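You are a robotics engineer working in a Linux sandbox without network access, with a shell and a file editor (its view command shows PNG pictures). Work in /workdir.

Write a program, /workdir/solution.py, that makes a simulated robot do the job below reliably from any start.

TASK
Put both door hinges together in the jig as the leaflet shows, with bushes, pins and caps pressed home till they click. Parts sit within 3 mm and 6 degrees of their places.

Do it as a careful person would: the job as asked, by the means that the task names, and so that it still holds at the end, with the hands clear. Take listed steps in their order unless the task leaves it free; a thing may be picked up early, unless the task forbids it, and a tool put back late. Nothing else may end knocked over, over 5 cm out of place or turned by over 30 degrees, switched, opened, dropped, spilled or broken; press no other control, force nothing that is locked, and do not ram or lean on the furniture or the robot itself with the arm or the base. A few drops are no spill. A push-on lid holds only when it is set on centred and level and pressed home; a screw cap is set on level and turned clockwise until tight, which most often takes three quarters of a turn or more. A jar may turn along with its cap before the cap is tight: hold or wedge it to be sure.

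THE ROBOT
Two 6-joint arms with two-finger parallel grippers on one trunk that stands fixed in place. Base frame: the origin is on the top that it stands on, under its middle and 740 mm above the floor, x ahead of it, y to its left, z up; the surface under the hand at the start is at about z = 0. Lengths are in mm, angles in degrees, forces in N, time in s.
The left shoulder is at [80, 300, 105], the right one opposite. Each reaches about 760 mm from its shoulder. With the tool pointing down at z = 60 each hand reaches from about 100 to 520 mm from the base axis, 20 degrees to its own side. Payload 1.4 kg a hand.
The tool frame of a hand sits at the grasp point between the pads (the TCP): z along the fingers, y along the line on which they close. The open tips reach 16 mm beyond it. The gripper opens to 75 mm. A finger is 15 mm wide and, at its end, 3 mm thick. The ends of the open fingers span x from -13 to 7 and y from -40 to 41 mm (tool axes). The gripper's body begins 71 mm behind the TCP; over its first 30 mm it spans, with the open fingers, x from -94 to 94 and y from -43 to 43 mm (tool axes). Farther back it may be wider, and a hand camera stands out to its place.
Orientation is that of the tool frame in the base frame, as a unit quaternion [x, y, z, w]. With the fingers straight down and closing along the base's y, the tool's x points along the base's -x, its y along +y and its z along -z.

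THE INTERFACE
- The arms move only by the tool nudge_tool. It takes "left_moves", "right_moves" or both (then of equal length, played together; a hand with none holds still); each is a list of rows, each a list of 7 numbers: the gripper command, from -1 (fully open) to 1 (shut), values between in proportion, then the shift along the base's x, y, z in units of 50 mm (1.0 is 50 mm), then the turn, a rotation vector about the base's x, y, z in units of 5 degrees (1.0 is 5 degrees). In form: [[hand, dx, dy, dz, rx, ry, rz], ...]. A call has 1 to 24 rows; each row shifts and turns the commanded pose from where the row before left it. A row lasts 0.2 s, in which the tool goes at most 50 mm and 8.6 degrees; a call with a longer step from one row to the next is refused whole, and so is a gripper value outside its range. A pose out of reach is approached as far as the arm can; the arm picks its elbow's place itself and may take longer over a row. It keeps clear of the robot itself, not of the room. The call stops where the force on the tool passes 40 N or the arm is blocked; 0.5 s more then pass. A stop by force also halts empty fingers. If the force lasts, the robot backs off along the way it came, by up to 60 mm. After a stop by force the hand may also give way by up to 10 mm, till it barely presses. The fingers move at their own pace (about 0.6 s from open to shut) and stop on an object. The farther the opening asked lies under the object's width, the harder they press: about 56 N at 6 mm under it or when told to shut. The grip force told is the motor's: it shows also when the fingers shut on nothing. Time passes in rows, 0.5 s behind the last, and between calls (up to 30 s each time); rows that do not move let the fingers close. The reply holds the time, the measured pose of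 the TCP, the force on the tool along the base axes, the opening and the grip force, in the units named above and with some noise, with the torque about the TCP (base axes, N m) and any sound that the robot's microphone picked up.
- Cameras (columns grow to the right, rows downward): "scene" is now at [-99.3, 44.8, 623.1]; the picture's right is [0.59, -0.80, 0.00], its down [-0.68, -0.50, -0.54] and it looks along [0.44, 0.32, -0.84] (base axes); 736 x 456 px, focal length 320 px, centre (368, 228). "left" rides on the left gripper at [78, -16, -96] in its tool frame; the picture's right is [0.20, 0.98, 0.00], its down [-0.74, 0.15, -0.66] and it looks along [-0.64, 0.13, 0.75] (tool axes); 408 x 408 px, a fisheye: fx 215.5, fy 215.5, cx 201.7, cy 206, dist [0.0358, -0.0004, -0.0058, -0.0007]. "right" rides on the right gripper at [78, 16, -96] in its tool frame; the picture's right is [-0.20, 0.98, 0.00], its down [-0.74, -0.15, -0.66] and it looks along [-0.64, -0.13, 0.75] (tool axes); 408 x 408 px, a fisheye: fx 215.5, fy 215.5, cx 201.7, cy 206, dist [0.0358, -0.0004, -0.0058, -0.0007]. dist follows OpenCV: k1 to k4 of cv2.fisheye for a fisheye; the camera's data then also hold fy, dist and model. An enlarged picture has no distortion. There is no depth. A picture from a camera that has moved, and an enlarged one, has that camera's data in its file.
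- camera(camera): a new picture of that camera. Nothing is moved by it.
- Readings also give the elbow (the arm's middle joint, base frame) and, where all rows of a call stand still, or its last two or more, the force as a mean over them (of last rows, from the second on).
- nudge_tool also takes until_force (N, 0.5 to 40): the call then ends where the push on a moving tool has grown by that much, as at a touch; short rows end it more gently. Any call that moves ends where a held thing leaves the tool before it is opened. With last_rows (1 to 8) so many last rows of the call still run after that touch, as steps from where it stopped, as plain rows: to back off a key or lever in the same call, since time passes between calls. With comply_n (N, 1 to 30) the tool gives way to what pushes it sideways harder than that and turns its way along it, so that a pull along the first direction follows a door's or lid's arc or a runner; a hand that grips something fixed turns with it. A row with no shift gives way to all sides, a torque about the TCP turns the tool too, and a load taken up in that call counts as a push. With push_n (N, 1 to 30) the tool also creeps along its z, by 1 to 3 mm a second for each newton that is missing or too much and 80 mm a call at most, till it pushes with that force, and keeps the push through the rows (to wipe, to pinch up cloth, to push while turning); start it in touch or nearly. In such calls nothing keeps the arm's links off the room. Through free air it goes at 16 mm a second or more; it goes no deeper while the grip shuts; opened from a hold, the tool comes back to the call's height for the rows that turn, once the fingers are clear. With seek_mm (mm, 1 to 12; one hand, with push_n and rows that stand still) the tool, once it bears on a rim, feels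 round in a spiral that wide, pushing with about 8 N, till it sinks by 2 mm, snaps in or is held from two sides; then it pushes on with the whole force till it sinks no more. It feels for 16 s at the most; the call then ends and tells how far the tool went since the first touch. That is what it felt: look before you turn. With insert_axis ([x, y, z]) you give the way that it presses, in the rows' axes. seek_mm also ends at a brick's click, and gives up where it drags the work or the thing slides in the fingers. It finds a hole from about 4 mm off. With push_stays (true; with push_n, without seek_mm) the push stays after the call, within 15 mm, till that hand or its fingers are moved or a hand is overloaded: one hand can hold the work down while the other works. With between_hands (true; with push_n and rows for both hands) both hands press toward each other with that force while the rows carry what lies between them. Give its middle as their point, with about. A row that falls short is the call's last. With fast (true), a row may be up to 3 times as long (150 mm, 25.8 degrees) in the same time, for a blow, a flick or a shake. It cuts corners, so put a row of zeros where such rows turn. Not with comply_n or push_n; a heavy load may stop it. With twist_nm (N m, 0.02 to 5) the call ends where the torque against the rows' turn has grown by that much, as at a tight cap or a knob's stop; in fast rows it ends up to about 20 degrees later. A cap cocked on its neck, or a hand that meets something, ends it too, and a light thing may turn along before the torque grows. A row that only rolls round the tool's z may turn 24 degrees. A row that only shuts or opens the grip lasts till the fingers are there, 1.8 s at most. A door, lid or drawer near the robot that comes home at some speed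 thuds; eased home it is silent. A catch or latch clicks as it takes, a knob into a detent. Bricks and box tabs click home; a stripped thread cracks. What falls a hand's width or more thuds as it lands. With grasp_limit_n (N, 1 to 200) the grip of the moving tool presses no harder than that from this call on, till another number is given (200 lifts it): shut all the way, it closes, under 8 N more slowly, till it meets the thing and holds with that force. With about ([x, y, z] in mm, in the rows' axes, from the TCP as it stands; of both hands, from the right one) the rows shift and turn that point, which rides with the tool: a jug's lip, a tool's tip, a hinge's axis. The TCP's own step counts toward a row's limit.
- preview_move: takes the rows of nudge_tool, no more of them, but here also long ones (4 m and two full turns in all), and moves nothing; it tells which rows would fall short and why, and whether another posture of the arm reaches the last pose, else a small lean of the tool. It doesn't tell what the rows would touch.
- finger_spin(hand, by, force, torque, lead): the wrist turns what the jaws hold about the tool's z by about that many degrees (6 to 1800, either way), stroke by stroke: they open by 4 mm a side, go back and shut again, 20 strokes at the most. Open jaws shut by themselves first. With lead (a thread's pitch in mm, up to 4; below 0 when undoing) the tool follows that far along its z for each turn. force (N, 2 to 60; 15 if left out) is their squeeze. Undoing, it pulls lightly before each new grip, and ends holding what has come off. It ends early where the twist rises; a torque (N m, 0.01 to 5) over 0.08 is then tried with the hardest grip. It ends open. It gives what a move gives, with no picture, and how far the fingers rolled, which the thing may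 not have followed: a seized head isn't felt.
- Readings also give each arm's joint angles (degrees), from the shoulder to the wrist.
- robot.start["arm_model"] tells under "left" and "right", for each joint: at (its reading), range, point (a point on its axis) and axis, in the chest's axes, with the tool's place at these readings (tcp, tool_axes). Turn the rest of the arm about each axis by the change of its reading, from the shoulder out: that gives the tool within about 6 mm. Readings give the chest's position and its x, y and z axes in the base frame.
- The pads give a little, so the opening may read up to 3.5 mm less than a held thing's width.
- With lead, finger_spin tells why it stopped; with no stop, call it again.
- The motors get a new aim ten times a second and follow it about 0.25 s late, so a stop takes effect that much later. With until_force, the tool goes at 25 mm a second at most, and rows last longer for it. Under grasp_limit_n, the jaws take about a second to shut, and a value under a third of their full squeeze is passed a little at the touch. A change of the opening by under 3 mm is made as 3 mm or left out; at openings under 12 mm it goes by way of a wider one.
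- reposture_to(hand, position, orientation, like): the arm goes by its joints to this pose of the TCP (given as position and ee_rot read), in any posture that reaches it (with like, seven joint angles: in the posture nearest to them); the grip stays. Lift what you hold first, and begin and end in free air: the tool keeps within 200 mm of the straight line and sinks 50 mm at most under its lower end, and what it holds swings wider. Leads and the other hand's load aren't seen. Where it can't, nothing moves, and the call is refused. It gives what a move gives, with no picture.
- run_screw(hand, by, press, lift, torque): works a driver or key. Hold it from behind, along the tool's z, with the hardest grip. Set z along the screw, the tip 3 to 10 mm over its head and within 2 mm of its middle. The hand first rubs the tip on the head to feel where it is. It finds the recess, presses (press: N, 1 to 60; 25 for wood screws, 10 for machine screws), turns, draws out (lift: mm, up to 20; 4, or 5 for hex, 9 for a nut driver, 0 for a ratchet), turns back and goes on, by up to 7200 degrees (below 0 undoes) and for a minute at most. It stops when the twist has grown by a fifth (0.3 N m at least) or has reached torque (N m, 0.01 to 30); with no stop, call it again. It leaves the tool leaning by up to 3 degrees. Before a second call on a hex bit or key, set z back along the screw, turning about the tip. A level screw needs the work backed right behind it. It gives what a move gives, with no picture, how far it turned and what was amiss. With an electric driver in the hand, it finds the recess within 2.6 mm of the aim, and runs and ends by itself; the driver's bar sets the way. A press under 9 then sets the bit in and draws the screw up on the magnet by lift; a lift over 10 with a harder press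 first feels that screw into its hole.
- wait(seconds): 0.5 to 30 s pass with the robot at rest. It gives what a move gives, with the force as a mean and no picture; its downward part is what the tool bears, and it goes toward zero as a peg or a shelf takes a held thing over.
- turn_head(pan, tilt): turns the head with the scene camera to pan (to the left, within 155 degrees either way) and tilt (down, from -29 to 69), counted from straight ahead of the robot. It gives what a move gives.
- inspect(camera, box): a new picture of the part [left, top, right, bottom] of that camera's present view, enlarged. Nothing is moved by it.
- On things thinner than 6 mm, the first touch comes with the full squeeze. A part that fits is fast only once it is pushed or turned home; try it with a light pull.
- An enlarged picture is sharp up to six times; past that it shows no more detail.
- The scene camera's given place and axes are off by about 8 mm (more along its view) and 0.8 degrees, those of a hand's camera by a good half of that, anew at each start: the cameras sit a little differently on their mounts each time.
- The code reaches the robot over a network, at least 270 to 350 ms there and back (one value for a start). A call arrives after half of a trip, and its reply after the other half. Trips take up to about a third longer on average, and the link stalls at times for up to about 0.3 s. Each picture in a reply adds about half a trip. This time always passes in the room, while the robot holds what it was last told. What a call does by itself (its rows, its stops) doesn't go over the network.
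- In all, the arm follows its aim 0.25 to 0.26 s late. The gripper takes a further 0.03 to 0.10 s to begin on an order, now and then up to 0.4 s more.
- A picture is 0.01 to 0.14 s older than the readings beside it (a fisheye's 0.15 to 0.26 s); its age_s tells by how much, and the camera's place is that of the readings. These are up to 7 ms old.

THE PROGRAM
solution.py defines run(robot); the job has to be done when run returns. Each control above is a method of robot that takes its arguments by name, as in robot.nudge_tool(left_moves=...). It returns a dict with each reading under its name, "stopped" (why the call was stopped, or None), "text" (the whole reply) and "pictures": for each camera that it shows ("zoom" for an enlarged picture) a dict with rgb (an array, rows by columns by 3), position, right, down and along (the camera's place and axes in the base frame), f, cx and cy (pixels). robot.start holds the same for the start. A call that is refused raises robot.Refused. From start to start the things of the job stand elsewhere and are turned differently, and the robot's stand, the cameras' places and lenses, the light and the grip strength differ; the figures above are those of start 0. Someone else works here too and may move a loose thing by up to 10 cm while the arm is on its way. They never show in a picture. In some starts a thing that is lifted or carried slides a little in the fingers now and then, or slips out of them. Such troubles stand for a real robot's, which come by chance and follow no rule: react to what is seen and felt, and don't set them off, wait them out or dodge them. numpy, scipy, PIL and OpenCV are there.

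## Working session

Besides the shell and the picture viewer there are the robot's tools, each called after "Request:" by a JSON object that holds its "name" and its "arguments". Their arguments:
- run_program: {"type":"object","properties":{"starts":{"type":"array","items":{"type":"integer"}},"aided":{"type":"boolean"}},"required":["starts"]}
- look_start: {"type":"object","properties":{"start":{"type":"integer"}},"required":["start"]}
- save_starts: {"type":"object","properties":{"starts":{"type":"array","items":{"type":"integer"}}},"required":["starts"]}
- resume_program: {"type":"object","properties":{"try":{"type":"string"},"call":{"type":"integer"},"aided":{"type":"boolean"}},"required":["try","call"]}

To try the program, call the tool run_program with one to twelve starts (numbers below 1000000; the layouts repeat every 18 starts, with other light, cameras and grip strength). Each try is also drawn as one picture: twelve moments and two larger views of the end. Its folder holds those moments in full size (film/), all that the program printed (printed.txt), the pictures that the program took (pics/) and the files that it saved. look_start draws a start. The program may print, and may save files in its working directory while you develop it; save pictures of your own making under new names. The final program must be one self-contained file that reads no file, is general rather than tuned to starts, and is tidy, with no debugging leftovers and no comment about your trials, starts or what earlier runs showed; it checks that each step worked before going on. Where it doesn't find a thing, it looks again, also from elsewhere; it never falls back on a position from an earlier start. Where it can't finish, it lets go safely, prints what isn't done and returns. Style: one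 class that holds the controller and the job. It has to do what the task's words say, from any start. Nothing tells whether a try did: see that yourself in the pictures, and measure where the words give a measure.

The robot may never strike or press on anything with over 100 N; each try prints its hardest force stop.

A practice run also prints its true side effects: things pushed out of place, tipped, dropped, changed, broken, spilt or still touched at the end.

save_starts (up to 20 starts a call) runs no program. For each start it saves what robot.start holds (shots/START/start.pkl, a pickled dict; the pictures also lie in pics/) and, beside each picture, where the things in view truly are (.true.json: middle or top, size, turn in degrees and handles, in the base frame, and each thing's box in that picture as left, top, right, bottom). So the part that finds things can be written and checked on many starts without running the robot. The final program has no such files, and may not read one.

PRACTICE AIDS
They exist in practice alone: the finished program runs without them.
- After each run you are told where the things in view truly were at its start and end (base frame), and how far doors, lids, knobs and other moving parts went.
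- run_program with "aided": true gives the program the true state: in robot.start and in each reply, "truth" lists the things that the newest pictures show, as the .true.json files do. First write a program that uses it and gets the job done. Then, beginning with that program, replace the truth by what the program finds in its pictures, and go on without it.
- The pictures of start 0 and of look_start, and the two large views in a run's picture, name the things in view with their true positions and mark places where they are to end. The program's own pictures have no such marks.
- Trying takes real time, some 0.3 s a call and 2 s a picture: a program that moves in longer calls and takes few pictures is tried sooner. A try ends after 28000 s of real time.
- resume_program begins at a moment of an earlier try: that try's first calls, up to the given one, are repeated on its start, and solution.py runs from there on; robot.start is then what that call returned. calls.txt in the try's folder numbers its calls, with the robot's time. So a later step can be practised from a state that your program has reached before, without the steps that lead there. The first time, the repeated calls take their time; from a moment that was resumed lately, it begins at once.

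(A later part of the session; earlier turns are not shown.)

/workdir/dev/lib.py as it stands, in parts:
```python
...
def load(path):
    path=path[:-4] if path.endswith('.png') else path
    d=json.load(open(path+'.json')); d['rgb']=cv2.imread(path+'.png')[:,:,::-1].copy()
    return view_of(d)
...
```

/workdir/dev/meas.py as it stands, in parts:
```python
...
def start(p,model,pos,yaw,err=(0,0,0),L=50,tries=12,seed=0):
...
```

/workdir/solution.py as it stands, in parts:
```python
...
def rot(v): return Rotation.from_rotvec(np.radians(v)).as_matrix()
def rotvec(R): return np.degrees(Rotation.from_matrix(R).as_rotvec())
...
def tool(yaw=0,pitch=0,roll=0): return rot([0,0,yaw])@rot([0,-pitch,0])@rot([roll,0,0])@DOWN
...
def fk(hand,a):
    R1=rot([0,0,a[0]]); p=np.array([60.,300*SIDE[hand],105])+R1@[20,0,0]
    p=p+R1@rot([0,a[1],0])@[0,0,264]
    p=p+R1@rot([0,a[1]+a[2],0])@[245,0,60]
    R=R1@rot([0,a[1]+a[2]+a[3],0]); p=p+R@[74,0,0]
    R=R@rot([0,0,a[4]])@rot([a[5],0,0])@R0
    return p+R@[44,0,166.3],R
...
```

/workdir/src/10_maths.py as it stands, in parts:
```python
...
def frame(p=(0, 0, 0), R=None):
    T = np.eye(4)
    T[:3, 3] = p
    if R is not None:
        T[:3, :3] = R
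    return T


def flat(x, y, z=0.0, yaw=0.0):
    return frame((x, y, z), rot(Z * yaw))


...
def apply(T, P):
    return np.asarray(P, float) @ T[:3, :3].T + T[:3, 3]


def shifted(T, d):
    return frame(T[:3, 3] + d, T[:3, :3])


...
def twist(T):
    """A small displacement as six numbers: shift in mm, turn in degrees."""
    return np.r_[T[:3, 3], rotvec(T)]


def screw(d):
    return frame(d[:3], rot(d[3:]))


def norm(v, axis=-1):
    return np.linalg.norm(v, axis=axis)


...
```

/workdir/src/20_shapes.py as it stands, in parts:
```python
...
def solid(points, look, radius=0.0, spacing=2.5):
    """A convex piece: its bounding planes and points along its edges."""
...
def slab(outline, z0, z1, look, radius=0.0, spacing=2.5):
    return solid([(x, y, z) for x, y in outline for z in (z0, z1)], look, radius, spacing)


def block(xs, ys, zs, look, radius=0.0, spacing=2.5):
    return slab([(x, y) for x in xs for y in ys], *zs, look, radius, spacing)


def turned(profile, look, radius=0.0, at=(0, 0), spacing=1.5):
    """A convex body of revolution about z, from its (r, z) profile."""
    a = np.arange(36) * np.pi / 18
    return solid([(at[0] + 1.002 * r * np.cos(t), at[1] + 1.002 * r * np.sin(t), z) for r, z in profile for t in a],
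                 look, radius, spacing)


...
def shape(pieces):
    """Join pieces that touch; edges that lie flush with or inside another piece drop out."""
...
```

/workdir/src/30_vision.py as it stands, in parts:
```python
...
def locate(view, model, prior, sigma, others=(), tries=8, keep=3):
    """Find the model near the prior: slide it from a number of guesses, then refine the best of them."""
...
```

View /workdir/view/a.png

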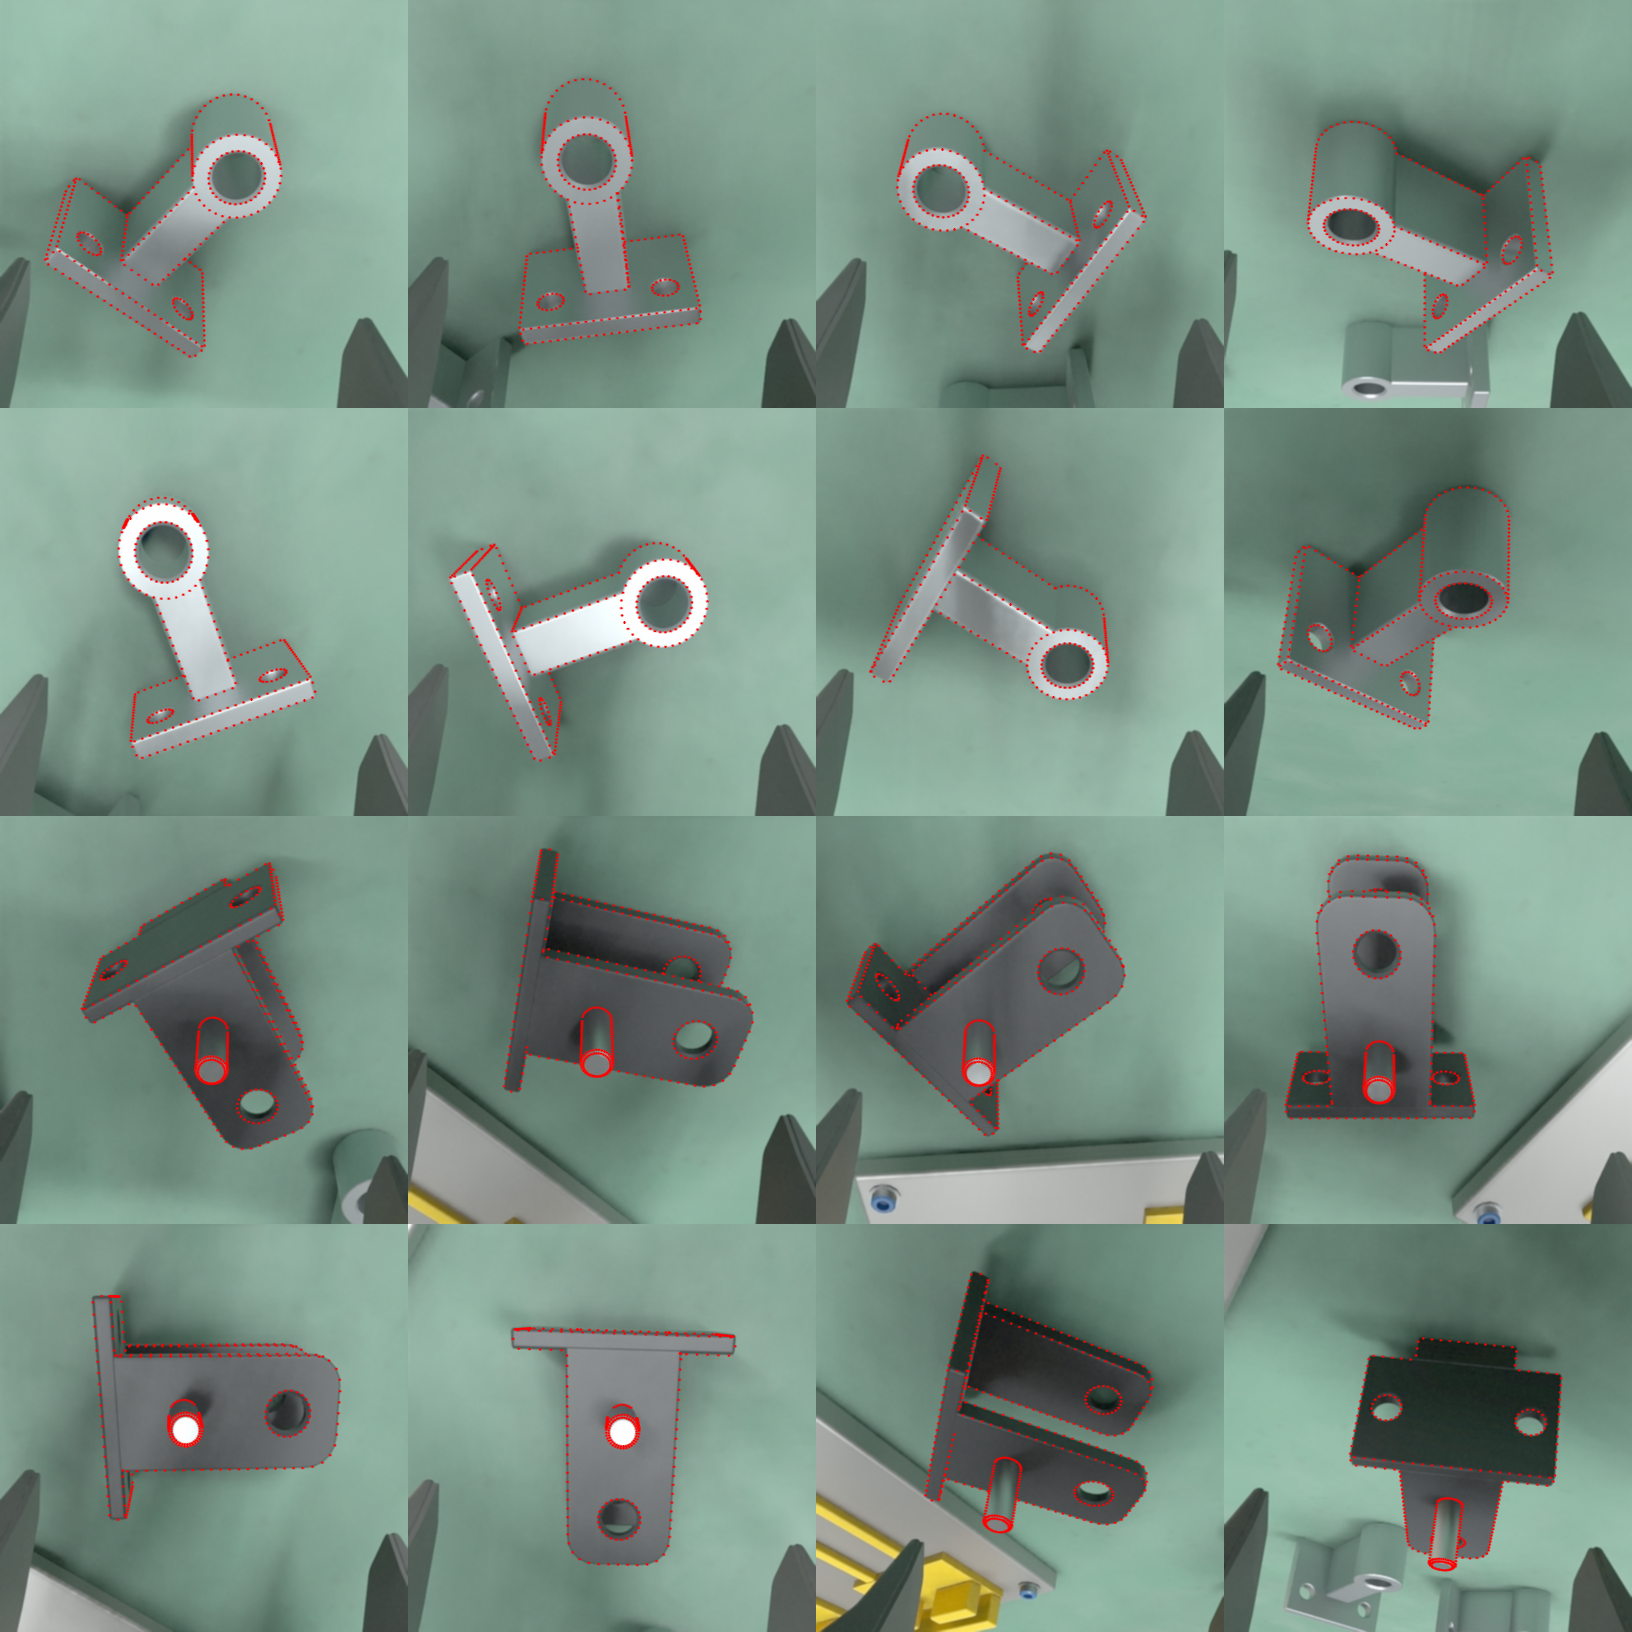

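```bash
cd /workdir; cat > src/15_arm.py <<'E'
# ------------------------------------------------------------------- the arm
SIDE = {"left": 1, "right": -1}
DOWN = np.diag([-1.0, 1.0, -1.0])
FLANGE = frame((166.3, 0, -44), [[0, 0, 1], [0, 1, 0], [-1, 0, 0]])
LINKS = [((0, 0, 0), Z), ((20, 0, 0), Y), ((0, 0, 264), Y), ((245, 0, 60), Y), ((74, 0, 0), Z), ((0, 0, 0), X)]
MOUNT = {"left": screw(np.array([78.1, -16.2, -95.5, -34.34, -27.95, 74.72])),
         "right": screw(np.array([78.1, 16.1, -96.2, -29.50, -36.25, 96.81]))}


def foot(hand):
    return np.array([60.0, 300.0 * SIDE[hand], 105.0])


def chain(hand, joints):
    """The frames of the six links and of the tool."""
    T, frames = frame(foot(hand)), []
    for (offset, axis), angle in zip(LINKS, joints):
        T = T @ frame(offset, rot(axis * angle))
        frames.append(T)
    return frames + [T @ FLANGE]


def forward(hand, joints):
    return chain(hand, joints)[-1]


def backward(hand, tool):
    """The joint angles that give the tool pose, or None if it is too far away."""
    wrist = tool @ inv(FLANGE)
    w = wrist[:3, 3] - foot(hand)
    turn = np.arctan2(w[1], w[0])
    M = rot(-Z * np.degrees(turn)) @ wrist[:3, :3]
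    pitch = np.arctan2(-M[2, 0], M[0, 0])
    r, z = np.hypot(w[0], w[1]) - 20 - 74 * np.cos(pitch), w[2] + 74 * np.sin(pitch)
    c = (264 ** 2 + r * r + z * z - 245 ** 2 - 60 ** 2) / (2 * 264 * np.hypot(r, z))
    if abs(c) > 1:
        return None
    upper = np.arctan2(r, z) - np.arccos(c)
    lower = np.arctan2(60, 245) - np.arctan2(z - 264 * np.cos(upper), r - 264 * np.sin(upper))
    return np.degrees([turn, upper, lower - upper, pitch - lower, np.arcsin(np.clip(M[1, 0], -1, 1)),
                       np.arctan2(-M[1, 2], M[1, 1])])


def joint_room(hand, joints):
    """How many degrees the joints have left before the nearest stop."""
    if joints is None:
        return -99.0
    low = [-173 if hand == "left" else -148, -88, -88, -88, -88, -118]
    high = [148 if hand == "left" else 173, 118, 85, 88, 88, 118]
    return min((joints - low).min(), (high - joints).min())


def pointing(yaw=0.0, pitch=0.0, roll=0.0):
    """Tool axes: fingers down, turned by yaw, their tips swung outward by pitch and sideways by roll."""
    return rot(Z * yaw) @ rot(-Y * pitch) @ rot(X * roll) @ DOWN
E
cat > src/25_models.py <<'E'
# ------------------------------------------------------- the parts' own shapes
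STATIONS = (-60.0, 60.0)
PLATE_TOP, BOARD_TOP = 10.0, 22.0


def jig_shape():
    pad = PLATE_TOP + 4.8
    pieces = [block((-125, 125), (-88.6, 89.4), (0, PLATE_TOP), "steel", 1.0, 8)]
    for x in STATIONS:
        pieces += [block((x - 37.9, x + 37.9), (30, 76.7), (PLATE_TOP, pad), "yellow"),
                   block((x - 37.3, x + 37.3), (68.3, 76.2), (pad, pad + 18), "yellow", 0.3)]
        for s in (-1, 1):
            pieces += [block((x + s * 9.1, x + s * 37.3), (52.1, 60), (pad, pad + 18), "yellow", 0.3),
                       block((x + s * 15.8, x + s * 22.7), (-54.2, 30), (PLATE_TOP, pad), "yellow", 0.3)]
    return shape(pieces)


def body_shape():
    return shape([turned([(12.9, 0), (12.9, 30)], "steel", 0.3), block((-7.3, 7.3), (9, 45.9), (0, 29.7), "steel"),
                  block((-29.1, 29.1), (45.9, 52), (0, 44.1), "steel"), rim((0, 0, 30), 8.2, Z, "steel")]
                 + [rim((x, y, 31.3), 4.45, n, "steel") for x in (-19.4, 19.4) for y, n in ((45.9, -Y), (52, Y))])


def fork_shape():
    lug = [(s * (7.2 + 7.8 * np.cos(a)), 6.2 + 7.8 * np.sin(a)) for s in (-1, 1) for a in np.linspace(0, np.pi / 2, 5)]
    lug += [(-15, -45.3), (15, -45.3)]
    return shape([slab(lug, 0, 4.9, "dark", 0.5), slab(lug, 39.1, 44, "dark", 0.5),
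                  block((-15, 15), (-50, -45.3), (0, 44), "dark", 0.5),
                  turned([(4, 44), (4, 64.4), (3.4, 65)], "steel", at=(0, -28.1), spacing=2.0)]
                 + [block((s * 15, s * 29), (-50, -45.3), (8.3, 44), "dark", 0.5) for s in (-1, 1)]
                 + [rim((0, 0, z), 6.1, Z, "dark") for z in (4.9, 44)]
                 + [rim((x, y, 26.4), 4.4, n, "dark") for x in (-21, 21) for y, n in ((-50, -Y), (-45.3, Y))])


def finger_shape(opening):
    sections = [(15.0, (-7.8, 6.2), (-0.55, 1.85)), (-12.9, (-31.7, 7.2), (0.55, 6.5)), (-51.0, (-64.3, 8.5), (2.0, 21.6))]
    pieces = []
    for s in (-1, 1):
        tip, knee, root = ([(x, s * (opening / 2 + y), z) for x in xs for y in ys] for z, xs, ys in sections)
        pieces += [solid(tip + knee, "dark", 0.6, 1.0), solid(knee + root, "dark", 0.6, 6.0)]
    model = shape(pieces)
    model.sharp[:] = False
    return model


SHAPES = {
    "jig": jig_shape(),
    "board": shape([block((-105, 105), (-75, 75), (0, BOARD_TOP), "steel", 1.0, 6)]),
    "body": body_shape(),
    "fork": fork_shape(),
    "bush": shape([turned([(6.65, 0), (6.95, 0.3), (6.95, 26.2)], "brass"), turned([(10.92, 26.2), (10.92, 28.4)], "brass", 0.3),
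                   rim((0, 0, 28.4), 6.0, Z, "brass")]),
    "pin": shape([turned([(4.0, 0), (5.0, 1.5), (5.0, 43.5)], "steel"),
                  turned([(8.85, 43.5), (8.85, 52.5), (7.4, 54)], "steel")]),
    "roller": shape([turned([(11.9, 0), (11.9, 12.1)], "blue", 0.4), rim((0, 0, 12.1), 5.05, Z, "blue")]),
    "cap": shape([turned([(7.9, 0), (8.0, 11.8)], "red", 0.3)]),
}
E
cat > dev/rec.py <<'E'


# ---------------------------------------------------------------- DEV ONLY
import pickle as _pickle, time as _time, traceback as _tb
np.set_printoptions(precision=2, suppress=True, linewidth=200)
class Rec:
    def __init__(s, robot):
        s._r = robot; s.start = robot.start; s.Refused = robot.Refused; s.log = [('start', {}, s._strip(robot.start))]; s.notes = []
    def _strip(s, r):
        d = {k: v for k, v in r.items() if k != 'pictures'}
        d['pictures'] = {c: {k: v for k, v in p.items() if k != 'rgb'} for c, p in r.get('pictures', {}).items()}
        return d
    def __getattr__(s, name):
        f = getattr(s._r, name)
        def call(**k):
            try:
                r = f(**k)
            except s.Refused as e:
                s.log.append((name, k, {'refused': str(e)})); raise
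            s.log.append((name, k, s._strip(r))); return r
        return call
    def note(s, *a): s.notes.append((len(s.log) - 1,) + a)
    def save(s): _pickle.dump((s.log, s.notes), open('log.pkl', 'wb'))
def run(robot):
    r = Rec(robot)
    try: main(r)
    except Exception: print(_tb.format_exc())
    finally: r.save()
E
cat > dev/xbase.py <<'E'


class B:
    def __init__(s,robot):
        s.r=robot; s.st=robot.start; s.g={'left':-1,'right':-1}; s.cmd={h:s.pose(h) for h in SIDE}
    def pose(s,h): return frame(s.st[h+'_position'],Rotation.from_quat(s.st[h+'_ee_rot']).as_matrix())
    def rows(s,h,Ts,**k):
        rows=[]
        for T in Ts:
            rows.append([float(x) for x in (s.g[h],*((T[:3,3]-s.cmd[h][:3,3])/50),*(rotvec(T[:3,:3]@s.cmd[h][:3,:3].T)/5))]); s.cmd[h]=T
        while rows:
            s.st=s.r.nudge_tool(**{h+'_moves':rows[:24]},**k); rows=rows[24:]
            e=[v for k_,v in s.st.items() if 'reach' in k_]
            if e or s.st['stopped']: print('!!',e,s.st['stopped'])
        s.r.note('cmd',h,s.cmd[h]); return s.st
    def jgo(s,h,q,**k):
        q0=backward(h,s.cmd[h]); T=forward(h,q)
        n=int(max(np.abs(q-q0).max()/4.5,norm(T[:3,3]-s.cmd[h][:3,3])/30,norm(rotvec(T[:3,:3]@s.cmd[h][:3,:3].T))/6))+1
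        return s.rows(h,[forward(h,q0+(q-q0)*(i+1)/n) for i in range(n)],**k)
    def go(s,h,T,step=35,**k):
        A=s.cmd[h]; d=T[:3,3]-A[:3,3]; w=rotvec(T[:3,:3]@A[:3,:3].T); n=int(max(norm(d)/step,norm(w)/8))+1
        return s.rows(h,[frame(A[:3,3]+d*(i+1)/n,rot(w*(i+1)/n)@A[:3,:3]) for i in range(n)],**k)
    def zoom(s,h,P):
        d=apply(inv(s.pose(h)@MOUNT[h]),P); r=np.hypot(d[:,0],d[:,1]); th=np.arctan2(r,d[:,2]).clip(0,1.0); th*=1+0.0358*th*th
        uv=np.array([201.7,206])+215.5*(th/r)[:,None]*d[:,:2]; lo=uv.min(0).clip(0,370); hi=uv.max(0).clip(30,408)
        return s.r.inspect(camera=h,box=[int(x) for x in (*lo,*hi)])
E
cat > dev/x_cal.py <<'E'


def main(robot):
    b=B(robot); rng=np.random.default_rng(1); J=flat(170,-40,0,-90)
    box=np.array([(x,y,z) for x in(-110,110) for y in(-60,85) for z in (10,30)],float)
    for h in SIDE:
        b.go(h,frame((330,300*SIDE[h],130),DOWN))
    for h in ('right','left'):
        n=0; last=None
        while n<26:
            yaw=-SIDE[h]*68+rng.uniform(-100,100); R=pointing(yaw,rng.uniform(-12,28),rng.uniform(-15,15))
            T=frame((170,-40,rng.uniform(75,125)),R); T=shifted(T,rot(Z*yaw)@[rng.uniform(-50,20),rng.uniform(-60,60),0]); q=backward(h,T)
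            if joint_room(h,q)<6: continue
            if n==0: b.go(h,shifted(frame((300,150*SIDE[h],130),pointing(-30*SIDE[h])),0))
            q0=backward(h,b.cmd[h])
            if min(forward(h,q0+(q-q0)*t)[2,3] for t in np.linspace(0,1,12))<70: continue
            n+=1; b.jgo(h,q); b.st=robot.wait(seconds=.5); b.zoom(h,apply(J,box))
            for k in range(2):
                q=q+rng.choice([-1,1],6)*np.array([1.2,1.2,1.5,2.5,3,3])*rng.uniform(.3,1,6); b.jgo(h,q)
                if k==1 and n%2: b.st=robot.wait(seconds=.5); b.zoom(h,apply(J,box))
            if n%6==0:
                for k in range(3): b.st=robot.wait(seconds=3)
        b.jgo(h,backward(h,frame((300,150*SIDE[h],130),pointing(-30*SIDE[h])))); b.go(h,frame((330,300*SIDE[h],130),DOWN))
E
cat > mkx.sh <<'E'
#!/bin/bash
cd /workdir; for f in src/[0-3]*.py; do cat $f; echo; echo; done > solution.py; cat dev/xbase.py dev/$1 dev/rec.py >> solution.py; python3 -c "
import time;t=time.time();exec(open('solution.py').read());print('ok',time.time()-t)"
E
chmod +x mkx.sh; ./mkx.sh x_cal.py; cd dev; python3 - <<'E'
from lib import *
import sys; sys.path.insert(0,'..'); import kin
a=np.array([10,20,-30,60,12,40.]); p,R=kin.fk('left',a); T=forward('left',a); print(T[:3,3]-p,abs(T[:3,:3]-R).max(),backward('left',T))
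E
```

```text
ok 0.5687098503112793
[0. 0. 0.] 2.220446049250313e-16 [ 10.  20. -30.  60.  12.  40.]
```

Request:
{"name": "run_program", "arguments": {"starts": [1]}}

```text
start 1: the simulator could not run this start; take another
```

```bash
cd /workdir; ls runs; ls -la runs/$(ls runs | tail -1) | head; cat runs/$(ls runs | tail -1)/printed.txt | head
```

```text
002_start1
003_start1
004_start1
005_start1
006_start1
007_start1
008_start1
009_start1
010_start1
011_start13
012_start1
total 48
drwxr-xr-x  4 agent agent  4096 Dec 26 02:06 .
drwxr-xr-x 13 agent agent  4096 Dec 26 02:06 ..
drwxr-xr-x  2 agent agent 12288 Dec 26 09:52 .link
drwxr-xr-x  2 agent agent  4096 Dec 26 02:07 pics
-rw-r--r--  1 agent agent     0 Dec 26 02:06 printed.txt
-rw-r--r--  1 agent agent 24513 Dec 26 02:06 solution.py
```

```bash
cd /workdir/runs/012_start1; ls pics | tail -5; ls -la --time-style=full-iso pics | tail -2; ls .link | wc -l; ls -lat --time-style=full-iso .link | head -8; cd /workdir/dev; timeout 100 python3 - <<'E'
from lib import *
rng=np.random.default_rng(1)
for h in ('right','left'):
    cmd=frame((300,150*SIDE[h],130),pointing(-30*SIDE[h])); n=0; tries=0; print(backward(h,cmd))
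    while n<26 and tries<3000:
        tries+=1
        yaw=-SIDE[h]*68+rng.uniform(-100,100); R=pointing(yaw,rng.uniform(-12,28),rng.uniform(-15,15))
        T=frame((170,-40,rng.uniform(75,125)),R); T=shifted(T,rot(Z*yaw)@[rng.uniform(-50,20),rng.uniform(-60,60),0]); q=backward(h,T)
        if joint_room(h,q)<6: continue
        q0=backward(h,cmd)
        if min(forward(h,q0+(q-q0)*t)[2,3] for t in np.linspace(0,1,12))<70: continue
        n+=1
        for k in range(2): q=q+rng.choice([-1,1],6)*np.array([1.2,1.2,1.5,2.5,3,3])*rng.uniform(.3,1,6)
        cmd=forward(h,q)
    print(h,n,tries,cmd[:3,3])
E
```

```text
236_zoom.png
242_zoom.json
242_zoom.png
246_zoom.json
246_zoom.png
-rw-r--r-- 1 agent agent    196 1970-01-01 00:00:00.000000000 +0000 246_zoom.json
-rw-r--r-- 1 agent agent 220339 1970-01-01 00:00:00.000000000 +0000 246_zoom.png
426
total 1716
drwxr-xr-x 2 agent agent 12288 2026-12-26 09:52:48.745723232 +0000 .
-rw-r--r-- 1 agent agent     4 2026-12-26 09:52:48.745723232 +0000 end
-rw-r--r-- 1 agent agent    88 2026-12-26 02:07:44.398796656 +0000 call211
-rw-r--r-- 1 agent agent    57 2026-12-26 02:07:44.112478043 +0000 call210
-rw-r--r-- 1 agent agent   195 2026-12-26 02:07:43.860840908 +0000 call209
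-rw-r--r-- 1 agent agent   194 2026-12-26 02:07:43.583850635 +0000 call208
-rw-r--r-- 1 agent agent    87 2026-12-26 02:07:43.071887325 +0000 call207
[31.74 11.99  0.16 77.84  0.    1.74]
right 26 29 [ 99.55 -64.77  94.39]
[-31.74  11.99   0.16  77.84   0.    -1.74]
left 5 3000 [175.51 -79.32  66.76]
```

```bash
cd /workdir; python3 - <<'E'
s=open('dev/rec.py').read()
s=s[:s.index('def run(robot):')]+'''def run(robot):
    import signal, threading, os, sys
    r = Rec(robot); limit = globals().get('WATCHDOG', 420)
    def bark(*a): raise KeyboardInterrupt('watchdog')
    def kill(): print('WATCHDOG KILL'); sys.stdout.flush(); r.save(); os._exit(1)
    t = threading.Timer(limit + 40, kill); t.daemon = True; t.start()
    try: signal.signal(signal.SIGALRM, bark); signal.alarm(limit)
    except Exception as e: print('no alarm', e)
    t0 = _time.time()
    try: main(r)
    except BaseException: print(_tb.format_exc())
    finally:
        try: signal.alarm(0)
        except Exception: pass
        t.cancel(); r.save(); print('real %.0f s, cpu %.0f s, %d calls' % (_time.time() - t0, _time.process_time(), len(r.log)))
'''
open('dev/rec.py','w').write(s)
s=open('dev/x_cal.py').read()
s=s.replace("        while n<26:\n","        for _ in range(200):\n            if n>=26: break\n").replace("for t in np.linspace(0,1,12))<70","for t in np.linspace(0.3,1,12))<70")
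open('dev/x_cal.py','w').write(s)
E
./mkx.sh x_cal.py; rm -rf runs/012_start1/pics
```

```text
ok 0.5074605941772461
```

Request:
{"name": "run_program", "arguments": {"starts": [1]}}

```text
start 1: the program ran to its end; ended at 592 s after 354 calls; force stops 0; side effects: none; picture: runs/013_start1/film.png
truly, at the start (base frame, mm): body leaf middle [286.0, 191.0, 22.0], turned -93.0 degrees; forked door leaf middle [26.0, 162.0, 33.0], turned -68.0 degrees; stop roller middle [210.0, -361.0, 28.0], turned 120.0 degrees; body leaf middle [289.0, 295.0, 22.0], turned -125.0 degrees; forked door leaf middle [152.0, 156.0, 33.0], turned -55.0 degrees; stop roller middle [279.0, -320.0, 28.0], turned 120.0 degrees; hinge bush middle [235.0, -404.0, 36.0], turned 120.0 degrees; hinge pin middle [260.0, -447.0, 32.0], turned 120.0 degrees; roller cap middle [185.0, -317.0, 29.0], turned 120.0 degrees; hinge bush middle [304.0, -364.0, 36.0], turned 120.0 degrees; hinge pin middle [329.0, -407.0, 32.0], turned 120.0 degrees; roller cap middle [254.0, -277.0, 29.0], turned 120.0 degrees; hinge parts board middle [257.0, -362.0, 15.0], turned -60.0 degrees; leaflet middle [510.0, -56.0, 133.0], turned -95.0 degrees; work gloves middle [549.0, -512.0, 13.0], turned -98.0 degrees
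truly, at the end (base frame, mm): body leaf middle [286.0, 191.0, 22.0], turned -93.0 degrees; forked door leaf middle [26.0, 162.0, 33.0], turned -68.0 degrees; stop roller middle [210.0, -361.0, 28.0], turned 120.0 degrees; body leaf middle [289.0, 295.0, 22.0], turned -125.0 degrees; forked door leaf middle [152.0, 156.0, 33.0], turned -55.0 degrees; stop roller middle [279.0, -320.0, 28.0], turned 120.0 degrees; hinge bush middle [235.0, -404.0, 36.0], turned 120.0 degrees; hinge pin middle [260.0, -447.0, 32.0], turned 120.0 degrees; roller cap middle [185.0, -317.0, 29.0], turned 120.0 degrees; hinge bush middle [304.0, -364.0, 36.0], turned 120.0 degrees; hinge pin middle [329.0, -407.0, 32.0], turned 120.0 degrees; roller cap middle [254.0, -277.0, 29.0], turned 120.0 degrees; hinge parts board middle [257.0, -362.0, 15.0], turned -60.0 degrees; leaflet middle [510.0, -56.0, 133.0], turned -95.0 degrees; work gloves middle [549.0, -512.0, 13.0], turned -98.0 degrees
!! ["row 9 (row 9: the arm would meet the robot's body; short by 4.0 mm and 4.0 degrees)"] None
!! ['row 1 (row 1: joint 4 at its end (1 is at the shoulder); short by 7.0 mm and 2.0 degrees)'] None
!! ['row 1 (row 1: joint 6 at its end (1 is at the shoulder); short by 18.0 mm and 3.0 degrees)'] None
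real 187 s, cpu 2 s, 355 calls
```

```bash
cd /workdir; cat >> dev/lib.py <<'E'
def rlog(run):
    d=glob.glob(f'/workdir/runs/{run}_*')[0]; log,notes=pickle.load(open(d+'/log.pkl','rb')); return d,log,notes
def tool_of(r,h): return frame(r[h+'_position'],Rotation.from_quat(r[h+'_ee_rot']).as_matrix())
def angles(r,h):
    q=r[h+'_joint angles']; s=SIDE[h]; return np.array([-s*q[0],q[1],q[3]-90,q[4],s*(q[5]-90),-s*q[6]])
E
cat > dev/a_fric.py <<'E'
from lib import *
d,log,notes=rlog('013')
print([ (n,list(r.keys())) for n,k,r in log if n=='inspect'][0]); print([r['text'] for n,k,r in log if n=='nudge_tool'][5])
cm={n[0]:n for n in notes if n[1]=='cmd'}
for h in ('right','left'):
  prev=None;c=None;k=0
  for i,(n,kw,r) in enumerate(log):
    if i in cm and cm[i][2]==h: c=backward(h,cm[i][3])
    if c is None or h+'_position' not in r or n=='inspect': continue
    q=angles(r,h); k+=1
    if prev is not None and 3<k<36: print(i,n[:4],'%.1f'%r['clock'],'dq',(q-prev).round(1),'off',(c-q).round(2),'ik',(backward(h,tool_of(r,h))-q).round(1),r[h+'_ft_force'])
    prev=q
  break
E
cd dev; python3 a_fric.py
```

```text
('inspect', ['stopped', 'text', '1.01 times; it has an f, cx and cy of its own', 'pictures'])
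clock: 11.4
left_position: [330.6, 298.8, 129.2]
left_ee_rot: [-0.002, 1.0, -0.003, -0.004]
left_ft_force: [2.4, 0.2, 0.7]
left_moment: [0.01, 0.03, 0.01]
left_gripper_width: 75.0
left_grip_force: 0.0
left_joint angles: [0.0, 9.7, 0.0, 93.2, 77.6, 89.7, 0.2]
left_elbow: [123.9, 300.0, 365.0]
right_position: [172.5, -61.0, 123.9]
right_ee_rot: [-0.543, 0.801, 0.069, 0.244]
right_ft_force: [-0.4, 1.8, 1.4]
right_moment: [-0.03, 0.02, -0.03]
right_gripper_width: 75.0
right_grip_force: 0.1
right_joint angles: [71.3, -17.9, 0.0, 122.0, 48.3, 100.3, 0.4]
right_elbow: [40.0, -358.1, 355.9]
right joints allow a turn about the tool's z of: [120.0, -120.0]
chest position: [-0.0, 0.1, 104.8]
chest axes: [[1.0, 0.0, 0.0], [0.0, 1.0, 0.0], [0.0, 0.0, 1.0]]
head pan, tilt: [-9.1, 67.3]
5 wait 8.6 dq [ 0.1 -0.2  0.   0.  -0.1  0.1] off [ 0.15  0.12  0.35 -0.44 -0.48 -0.23] ik [ 0.   0.   0.   0.  -0.  -0.1] [1.6, 1.7, 1.0]
7 nudg 10.2 dq [ 0.   0.5  0.  -1.1  1.6  1.1] off [-0.23  0.61 -0.67 -0.66  0.47  0.21] ik [ 0.  -0.  -0.  -0.  -0.1  0.1] [-0.4, -3.0, -1.8]
8 nudg 11.4 dq [-0.3  0.   0.2 -1.4 -1.1 -2.2] off [-0.46  0.03  0.37 -0.5  -0.35 -0.55] ik [-0.1 -0.  -0.  -0.1  0.1 -0. ] [-0.4, 1.8, 1.4]
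9 wait 12.8 dq [0. 0. 0. 0. 0. 0.] off [-0.46  0.03  0.37 -0.5  -0.35 -0.55] ik [-0.1 -0.   0.  -0.1  0.1 -0. ] [-0.6, 1.0, 0.8]
11 nudg 19.1 dq [ -15.9   12.    -4.3   25.7   26.  -106.2] off [-0.06  0.36 -0.79  0.38  0.36 -0.19] ik [-0.1 -0.   0.   0.   0.  -0.1] [0.0, 0.7, 0.2]
12 wait 20.5 dq [0. 0. 0. 0. 0. 0.] off [-0.06  0.36 -0.79  0.38  0.36 -0.19] ik [-0.  -0.   0.  -0.1 -0.1 -0. ] [-1.7, -0.5, -1.0]
14 nudg 22.2 dq [-1.   1.1 -1.5 -0.3 -1.2  1.1] off [-0.07  0.14 -0.7  -0.14 -0.45  0.58] ik [-0.  -0.  -0.1  0.1  0.  -0.1] [-0.7, -1.3, -0.3]
15 nudg 23.4 dq [-0.8 -0.1 -1.6  1.2  1.1  2.6] off [-0.13 -0.34 -0.43  0.3   0.42  0.46] ik [-0. -0.  0.  0. -0. -0.] [-1.2, -0.5, -1.0]
16 nudg 29.1 dq [ 14.3   2.8  -4.9  -5.5 -19.9 105.3] off [ -14.43   -3.14    4.47    5.8    20.32 -104.84] ik [ 0.   0.  -0.1  0.   0.  -0.1] [0.6, -3.0, -1.5]
17 nudg 33.4 dq [ 10.4   2.8  -4.1  -4.4 -14.8  74.8] off [ 0.35  0.28 -0.28 -0.42 -0.42  0.49] ik [ 0.  -0.1  0.1 -0.1  0.   0. ] [1.1, -3.4, -0.4]
18 wait 34.7 dq [0. 0. 0. 0. 0. 0.] off [ 0.35  0.28 -0.28 -0.42 -0.42  0.49] ik [ 0.1 -0.1  0.1 -0.1 -0.1  0.1] [0.7, -2.2, -1.4]
20 nudg 36.4 dq [-0.7 -0.2 -0.7 -1.  -0.9  2.2] off [-0.03 -0.62 -0.53 -0.65 -0.43  0.54] ik [-0.  -0.1  0.1 -0.1  0.1 -0.1] [-2.0, -1.2, -2.8]
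21 nudg 37.6 dq [-0.5  0.  -1.2  1.3  0.6 -1.4] off [-0.07  0.28 -0.62  0.48  0.19  0.03] ik [-0. -0.  0.  0. -0. -0.] [0.2, 0.5, -1.1]
22 wait 39.0 dq [ 0.   0.   0.   0.  -0.1  0.1] off [-0.07  0.28 -0.62  0.48  0.29 -0.07] ik [-0.   0.  -0.   0.   0.1 -0. ] [0.1, -0.1, -0.6]
24 nudg 45.2 dq [  -1.3   -2.5   10.1    0.7   17.2 -106.1] off [  1.23   2.78 -10.72  -0.22 -16.91 106.03] ik [-0.1  0.  -0.   0.1  0.1 -0.1] [0.6, 4.0, 0.2]
25 nudg 48.2 dq [ -0.9  -1.8   4.9   0.1   7.4 -44.6] off [ 0.02 -0.24  0.27  0.02  0.4  -0.39] ik [ 0.   0.1 -0.1  0.  -0.  -0. ] [0.0, 1.4, -0.6]
26 wait 49.6 dq [ 0.1  0.   0.   0.  -0.1  0. ] off [-0.08 -0.24  0.27  0.02  0.5  -0.39] ik [-0.   0.1 -0.  -0.   0.1 -0. ] [0.0, 1.0, 0.3]
28 nudg 51.5 dq [ 0.   0.2  0.   1.9 -0.3  1.7] off [ 0.49  0.56 -0.4   0.32 -0.24  0.55] ik [ 0.1  0.   0.  -0.  -0.1  0.2] [-1.5, -2.2, -1.5]
29 nudg 52.5 dq [-0.3  0.  -0.7 -0.3  0.8 -0.9] off [-0.15  0.05 -0.57 -0.14  0.41 -0.34] ik [ 0.  0. -0.  0. -0. -0.] [-0.8, -1.5, -1.2]
30 nudg 58.5 dq [ -5.3   4.4  -9.7   4.2 -12.8 105. ] off [   5.15   -4.35    9.13   -4.34   13.21 -105.34] ik [-0.1 -0.  -0.   0.   0.1 -0.1] [-2.1, -2.3, -1.9]
31 nudg 61.4 dq [-2.1  1.6 -4.   2.  -6.2 44.1] off [-0.21  0.53 -0.8   0.44 -0.27  0.32] ik [ 0.   0.  -0.1  0.1 -0.   0. ] [-0.1, -2.1, -0.4]
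32 wait 62.8 dq [-0.1  0.1 -0.1  0.   0.   0. ] off [-0.11  0.43 -0.7   0.44 -0.27  0.32] ik [ 0.1  0.  -0.1  0.1 -0.  -0. ] [-1.0, -2.5, -1.4]
34 nudg 64.4 dq [ 0.3  0.8 -0.8  2.7 -1.3  1.2] off [ 0.24  0.45 -0.56  0.23 -0.38  0.56] ik [ 0.   0.  -0.1  0.1  0.   0. ] [-0.6, -2.6, -1.6]
35 nudg 65.5 dq [-0.6 -0.1  0.  -0.7  1.6  1.9] off [-0.11  0.08  0.29 -0.56  0.31  0.52] ik [-0.1 -0.   0.  -0.1  0.1 -0.2] [-0.7, 0.8, -0.4]
36 wait 66.9 dq [ 0.   0.   0.   0.  -0.1  0. ] off [-0.11  0.08  0.29 -0.56  0.41  0.52] ik [-0.1  0.1 -0.  -0.   0.  -0.1] [0.0, 1.6, -0.1]
38 nudg 73.1 dq [  -9.5   -9.1   13.7  -22.    28.  -104. ] off [  9.39   9.18 -13.41  21.44 -27.59 104.52] ik [-0.1 -0.1  0.1 -0.1  0.1 -0.1] [0.4, 2.0, 1.0]
39 nudg 74.2 dq [-0.3 -0.1  0.2 -0.7  1.1 -4.3] off [-0.14 -0.42  0.45 -0.57  0.31 -0.26] ik [-0.   0.  -0.1  0.  -0.  -0. ] [1.2, 2.4, -0.2]
40 wait 75.6 dq [ 0.   0.   0.   0.  -0.1  0. ] off [-0.14 -0.42  0.45 -0.57  0.41 -0.26] ik [ 0.   0.1 -0.1  0.  -0.   0. ] [1.1, 2.2, 1.3]
42 nudg 77.3 dq [-0.8 -0.7 -0.3 -2.  -1.6 -2.6] off [ 0.04 -0.34 -0.3  -1.02 -0.51 -0.22] ik [-0. -0. -0. -0.  0.  0.] [-2.6, -1.6, -2.2]
43 nudg 78.4 dq [ 0.6  0.  -0.1  0.7 -1.5  0.6] off [ 0.38  0.44  0.33 -0.11 -0.36  0.36] ik [ 0.   0.  -0.1  0.1 -0.  -0.1] [0.4, -1.0, -0.5]
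44 wait 82.3 dq [ 0.   0.  -0.1  0.   0.  -0.1] off [ 0.38  0.44  0.43 -0.11 -0.36  0.46] ik [ 0.1  0.  -0.   0.1 -0.   0. ] [0.0, -1.0, -1.0]
45 wait 86.2 dq [0.1 0.  0.  0.  0.  0. ] off [ 0.28  0.44  0.43 -0.11 -0.36  0.46] ik [-0.   0.  -0.   0.1 -0.  -0. ] [-0.4, -0.5, -0.2]
```

```bash
cd /workdir; cat >> dev/lib.py <<'E'
def jac(h,q):
    F=chain(h,q); p=F[-1][:3,3]; A=[T[:3,:3]@ax for T,(o,ax) in zip(F,LINKS)]
    return np.array([np.r_[np.cross(a,p-T[:3,3]),a] for a,T in zip(A,F)]).T
def gtorque(h,q):
    F=chain(h,q); M=[(1,(0,0,132),1.47),(2,(122,0,55),.98),(3,(60,0,0),.47),(4,(30,0,0),.4),(5,(70,0,-15),.75)]
    return np.array([sum(np.cross(apply(F[l],c)-F[j][:3,3],[0,0,-9.81*m])@(F[j][:3,:3]@LINKS[j][1]) for l,c,m in M if l>=j)/1000 for j in range(6)])
E
cat > dev/a_fric.py <<'E'
from lib import *
d,log,notes=rlog('013')
cm={n[0]:n for n in notes if n[1]=='cmd'}
for h in ('right','left'):
  prev=None;D=[]
  for i,(n,kw,r) in enumerate(log):
    if h+'_position' not in r: continue
    q=angles(r,h)
    if any('reach' in k for k in r): print('reach at',i); break
    if i in cm and cm[i][2]==h and prev is not None:
        c=backward(h,cm[i][3]); tau=jac(h,q).T@np.r_[np.array(r[h+'_ft_force'])/1000,r[h+'_moment']]
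        D.append(np.r_[q-prev,c-q,gtorque(h,q),tau])
    prev=q
  D=np.array(D); print(h,len(D))
  for j in range(6):
    k=np.abs(D[:,j])>.35; s=np.sign(D[k,j]); g=D[k,12+j]; A=np.c_[s,s*0+1,g-g.mean(),s*(np.abs(g)-np.abs(g).mean()),s*(np.abs(D[k,j])>4)]; y=D[k,6+j]; x=np.linalg.lstsq(A,y,rcond=1e-3)[0]
    p=np.polyfit(D[:,6+j],D[:,18+j],1)
    print(j,'band,const,g,|g|,big',x,'rms %.2f'%(y-A@x).std(),'g range',g.min().round(1),g.max().round(1),'| tau/off',p,'rms %.2f'%(np.polyval(p,D[:,6+j])-D[:,18+j]).std())
# camera poses
Wj=flat(170,-40,0,-90); out=[]; last=None; hist={h:[] for h in SIDE}
for i,(n,kw,r) in enumerate(log):
    if 'left_position' in r:
        last=r
        for h in SIDE: hist[h].append(angles(r,h))
    if n=='inspect':
        h=kw['camera']; v=load(f'{d}/pics/{i:03d}_zoom'); T=tool_of(last,h)
        f=locate(v,SHAPES['jig'],inv(v.pose)@Wj,(10,10,10,3,3,3),others=[(finger_shape(75),inv(MOUNT[h]))],tries=10)
        H=np.array(hist[h]); play=H[0].copy()
        out.append(dict(h=h,q=backward(h,v.pose@inv(MOUNT[h])),qa=angles(last,h),pose=f.pose,found=f.found,info=f.information,hist=H,mount=twist(inv(MOUNT[h])@inv(T)@v.pose),i=i))
pickle.dump(out,open('cal.pkl','wb')); print(np.array([o['found'] for o in out])); print(np.std([o['mount'] for o in out],0),np.abs([o['mount'] for o in out]).max(0))
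E
cd dev; timeout 500 python3 a_fric.py
```

```text
reach at 221
right 82
0 band,const,g,|g|,big [ 0.16 -0.04  0.    0.    0.07] rms 0.16 g range 0.0 0.0 | tau/off [-0.33 -0.01] rms 0.19
1 band,const,g,|g|,big [ 0.4   0.14 -0.03  0.06  0.1 ] rms 0.25 g range 2.6 7.6 | tau/off [0.11 0.1 ] rms 0.32
2 band,const,g,|g|,big [ 0.46 -0.17  0.3   0.15  0.02] rms 0.29 g range 4.8 6.0 | tau/off [-1.01 -0.1 ] rms 0.58
3 band,const,g,|g|,big [ 0.38 -0.14 -0.31  0.03 -0.06] rms 0.21 g range -0.4 0.7 | tau/off [0.03 0.02] rms 0.48
4 band,const,g,|g|,big [ 0.42  0.02 -0.55  0.4   0.01] rms 0.13 g range -0.2 0.3 | tau/off [-0.12  0.  ] rms 0.14
5 band,const,g,|g|,big [ 0.38 -0.05 -5.18 -4.61  0.03] rms 0.20 g range -0.0 0.0 | tau/off [-0.1 -0. ] rms 0.08
reach at 221
left 20
0 band,const,g,|g|,big [ 0.21  0.05  0.    0.   -0.04] rms 0.14 g range 0.0 0.0 | tau/off [-0.63 -0.03] rms 0.26
1 band,const,g,|g|,big [ 0.68 -0.06 -0.12  0.09  0.27] rms 0.17 g range 6.6 9.1 | tau/off [-0.12  0.08] rms 0.37
2 band,const,g,|g|,big [ 0.3  -0.05 -0.07 -0.04  0.42] rms 0.15 g range 5.0 5.8 | tau/off [-1.02  0.12] rms 0.72
3 band,const,g,|g|,big [ 0.52 -0.18  0.3   0.34 -0.26] rms 0.21 g range -0.3 0.5 | tau/off [0.19 0.09] rms 0.59
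4 band,const,g,|g|,big [ 0.5   0.01 -0.38  0.11 -0.03] rms 0.13 g range -0.2 0.2 | tau/off [-0.06 -0.05] rms 0.14
5 band,const,g,|g|,big [ 0.37  0.05 -2.95 -3.01 -0.05] rms 0.17 g range -0.0 0.0 | tau/off [-0.02 -0.01] rms 0.09Traceback (most recent call last):
  File "/workdir/dev/a_fric.py", line 26, in <module>
    h=kw['camera']; v=load(f'{d}/pics/{i:03d}_zoom'); T=tool_of(last,h)
                      ~~~~^^^^^^^^^^^^^^^^^^^^^^^^^^
  File "/workdir/dev/lib.py", line 6, in load
    d=json.load(open(path+'.json')); d['rgb']=cv2.imread(path+'.png')[:,:,::-1].copy()
                ~~~~^^^^^^^^^^^^^^
FileNotFoundError: [Errno 2] No such file or directory: '/workdir/runs/013_start1/pics/006_zoom.json'
```

```bash
cd /workdir; ls runs/013*/pics | sed -n 7,12p; head -12 runs/013*/calls.txt; cat > dev/a_fric2.py <<'E'
from lib import *
d,log,notes=rlog('013')
cm={n[0]:n for n in notes if n[1]=='cmd'}
for h,lo,hi in (('right',4,400),('left',222,400)):
  prev=None;D=[]
  for i,(n,kw,r) in enumerate(log):
    if h+'_position' not in r: continue
    q=angles(r,h)
    if any(h in k and 'reach' in k for k in r):
        print('reach at',i)
        if len(D)>20: break
        D=[]; prev=None; continue
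    if i in cm and cm[i][2]==h and prev is not None and i>lo: D.append((q-prev,cm[i][3],q,gtorque(h,q)))
    prev=q
  def res(x):
    R=[]
    for dq,C,q,g in D:
        c=backward(h,frame(C[:3,3]+x[:3],C[:3,:3]@rot(x[3:6])))
        R.append(np.where(np.abs(dq)>.35,c-q-np.sign(dq)*x[6:12]-x[12]*g*[0,1,0,0,0,0]-x[13]*g*[0,0,1,0,0,0]-x[14]*g*[0,0,0,1,1,1],0))
    return np.array(R)
  s=least_squares(lambda x:res(x).ravel(),np.zeros(15)); print(h,len(D),s.x,res(s.x).std(0))
  if h=='right':
    for (dq,C,q,g),e in list(zip(D,res(s.x)))[:24]: print(dq.round(1),e)
E
cd dev; timeout 100 python3 a_fric2.py;  sed -i "s|v=load(f'{d}/pics/{i:03d}_zoom')|v=load(zooms('013')[len(out)])|" a_fric.py; timeout 400 python3 a_fric.py | tail -8
```

```text
007_zoom.json
007_zoom.png
012_zoom.json
012_zoom.png
016_zoom.json
016_zoom.png
1 1.2 s nudge_tool
2 2.6 s nudge_tool
3 4.5 s nudge_tool
4 7.2 s nudge_tool
5 8.6 s wait
6 9.0 s inspect
7 10.2 s nudge_tool
8 11.4 s nudge_tool
9 12.8 s wait
10 13.2 s inspect
11 19.1 s nudge_tool
12 20.5 s wait
right 79 [-0.45 -0.19  0.58 -0.04 -0.05 -0.02  0.19  0.43  0.49  0.37  0.44  0.41  0.   -0.03 -0.31] [0.15 0.2  0.26 0.2  0.14 0.21]
[ 0.   0.5  0.  -1.1  1.6  1.1] [ 0.    0.04  0.    0.03  0.07 -0.17]
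[-0.3  0.   0.2 -1.4 -1.1 -2.2] [ 0.    0.    0.    0.21  0.13 -0.11]
[ -15.9   12.    -4.3   25.7   26.  -106.2] [ 0.17 -0.14 -0.21  0.14 -0.06  0.22]
[-1.   1.1 -1.5 -0.3 -1.2  1.1] [ 0.15 -0.37 -0.13  0.    0.01  0.16]
[-0.8 -0.1 -1.6  1.2  1.1  2.6] [0.09 0.   0.14 0.07 0.01 0.03]
[ 10.4   2.8  -4.1  -4.4 -14.8  74.8] [ 0.27 -0.27  0.35  0.13 -0.01  0.14]
[-0.7 -0.2 -0.7 -1.  -0.9  2.2] [ 0.27  0.    0.1  -0.08 -0.03  0.19]
[-0.5  0.  -1.2  1.3  0.6 -1.4] [ 0.23  0.    0.01  0.3  -0.28  0.5 ]
[ -0.9  -1.8   4.9   0.1   7.4 -44.6] [ 0.26  0.09 -0.13  0.    0.04  0.04]
[ 0.   0.2  0.   1.9 -0.3  1.7] [0.   0.   0.   0.07 0.   0.15]
[-0.3  0.  -0.7 -0.3  0.8 -0.9] [0.   0.   0.01 0.   0.06 0.09]
[-2.1  1.6 -4.   2.  -6.2 44.1] [ 0.08 -0.04 -0.16  0.15  0.14 -0.03]
[ 0.3  0.8 -0.8  2.7 -1.3  1.2] [ 0.   -0.12  0.08 -0.08  0.03  0.21]
[-0.6 -0.1  0.  -0.7  1.6  1.9] [ 0.19  0.    0.   -0.11 -0.15  0.17]
[-0.3 -0.1  0.2 -0.7  1.1 -4.3] [ 0.    0.    0.    0.03 -0.1   0.16]
[-0.8 -0.7 -0.3 -2.  -1.6 -2.6] [ 0.25 -0.06  0.   -0.39 -0.05  0.19]
[ 0.6  0.  -0.1  0.7 -1.5  0.6] [ 0.21  0.    0.   -0.24  0.11 -0.05]
[  4.1  -1.7  -0.9   1.4 -15.8  21.3] [ 0.19  0.09 -0.06 -0.05  0.16  0.16]
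[-0.4  0.  -1.5 -0.4  0.9 -0.5] [-0.1   0.    0.23  0.03  0.01  0.09]
[-1.   0.6  0.1 -1.3  1.7  2. ] [0.02 0.03 0.   0.04 0.03 0.15]
[ 11.2  -6.5  10.7  -2.5 -19.   63.4] [ 0.37  0.01  0.02  0.14 -0.32  0.15]
[-0.3 -1.4  0.7  1.2 -2.  -0.5] [ 0.    0.24  0.07  0.26 -0.14  0.24]
[-0.8  0.1 -0.1 -1.1  1.5 -1.8] [-0.13  0.    0.    0.29  0.08 -0.2 ]
[  7.4  14.2 -13.5  13.8  -1.8 -16.1] [ 0.04 -0.09  0.11 -0.22  0.04 -0.12]
reach at 221
reach at 231
reach at 322
left 40 [-20.85  13.54  -8.49   0.31   8.56  25.24   0.25   0.64   0.45   0.41   0.46   0.38  -0.05   0.05  -0.14] [0.16 0.22 0.24 0.2  0.15 0.21]
2 band,const,g,|g|,big [ 0.3  -0.05 -0.07 -0.04  0.42] rms 0.15 g range 5.0 5.8 | tau/off [-1.02  0.12] rms 0.72
3 band,const,g,|g|,big [ 0.52 -0.18  0.3   0.34 -0.26] rms 0.21 g range -0.3 0.5 | tau/off [0.19 0.09] rms 0.59
4 band,const,g,|g|,big [ 0.5   0.01 -0.38  0.11 -0.03] rms 0.13 g range -0.2 0.2 | tau/off [-0.06 -0.05] rms 0.14
5 band,const,g,|g|,big [ 0.37  0.05 -2.95 -3.01 -0.05] rms 0.17 g range -0.0 0.0 | tau/off [-0.02 -0.01] rms 0.09
[0.79 0.8  0.71 0.74 0.76 0.8  0.76 0.75 0.78 0.79 0.79 0.7  0.75 0.76 0.73 0.74 0.72 0.81 0.77 0.76 0.77 0.73 0.72 0.72 0.81 0.81 0.78 0.76 0.76 0.72 0.78 0.79 0.78
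 0.74 0.73 0.75 0.78 0.79 0.63 0.82 0.81 0.83 0.8  0.79 0.81 0.81 0.81 0.85 0.77 0.77 0.81 0.73 0.74 0.81 0.86 0.84 0.8  0.82 0.8  0.84 0.86 0.85 0.78 0.85 0.84 0.78
 0.81 0.81 0.81 0.81 0.81 0.73 0.69 0.69 0.81 0.81 0.82 0.81]
[0.32 0.22 0.22 0.05 0.06 0.05] [0.63 0.55 0.8  0.16 0.16 0.12]
```

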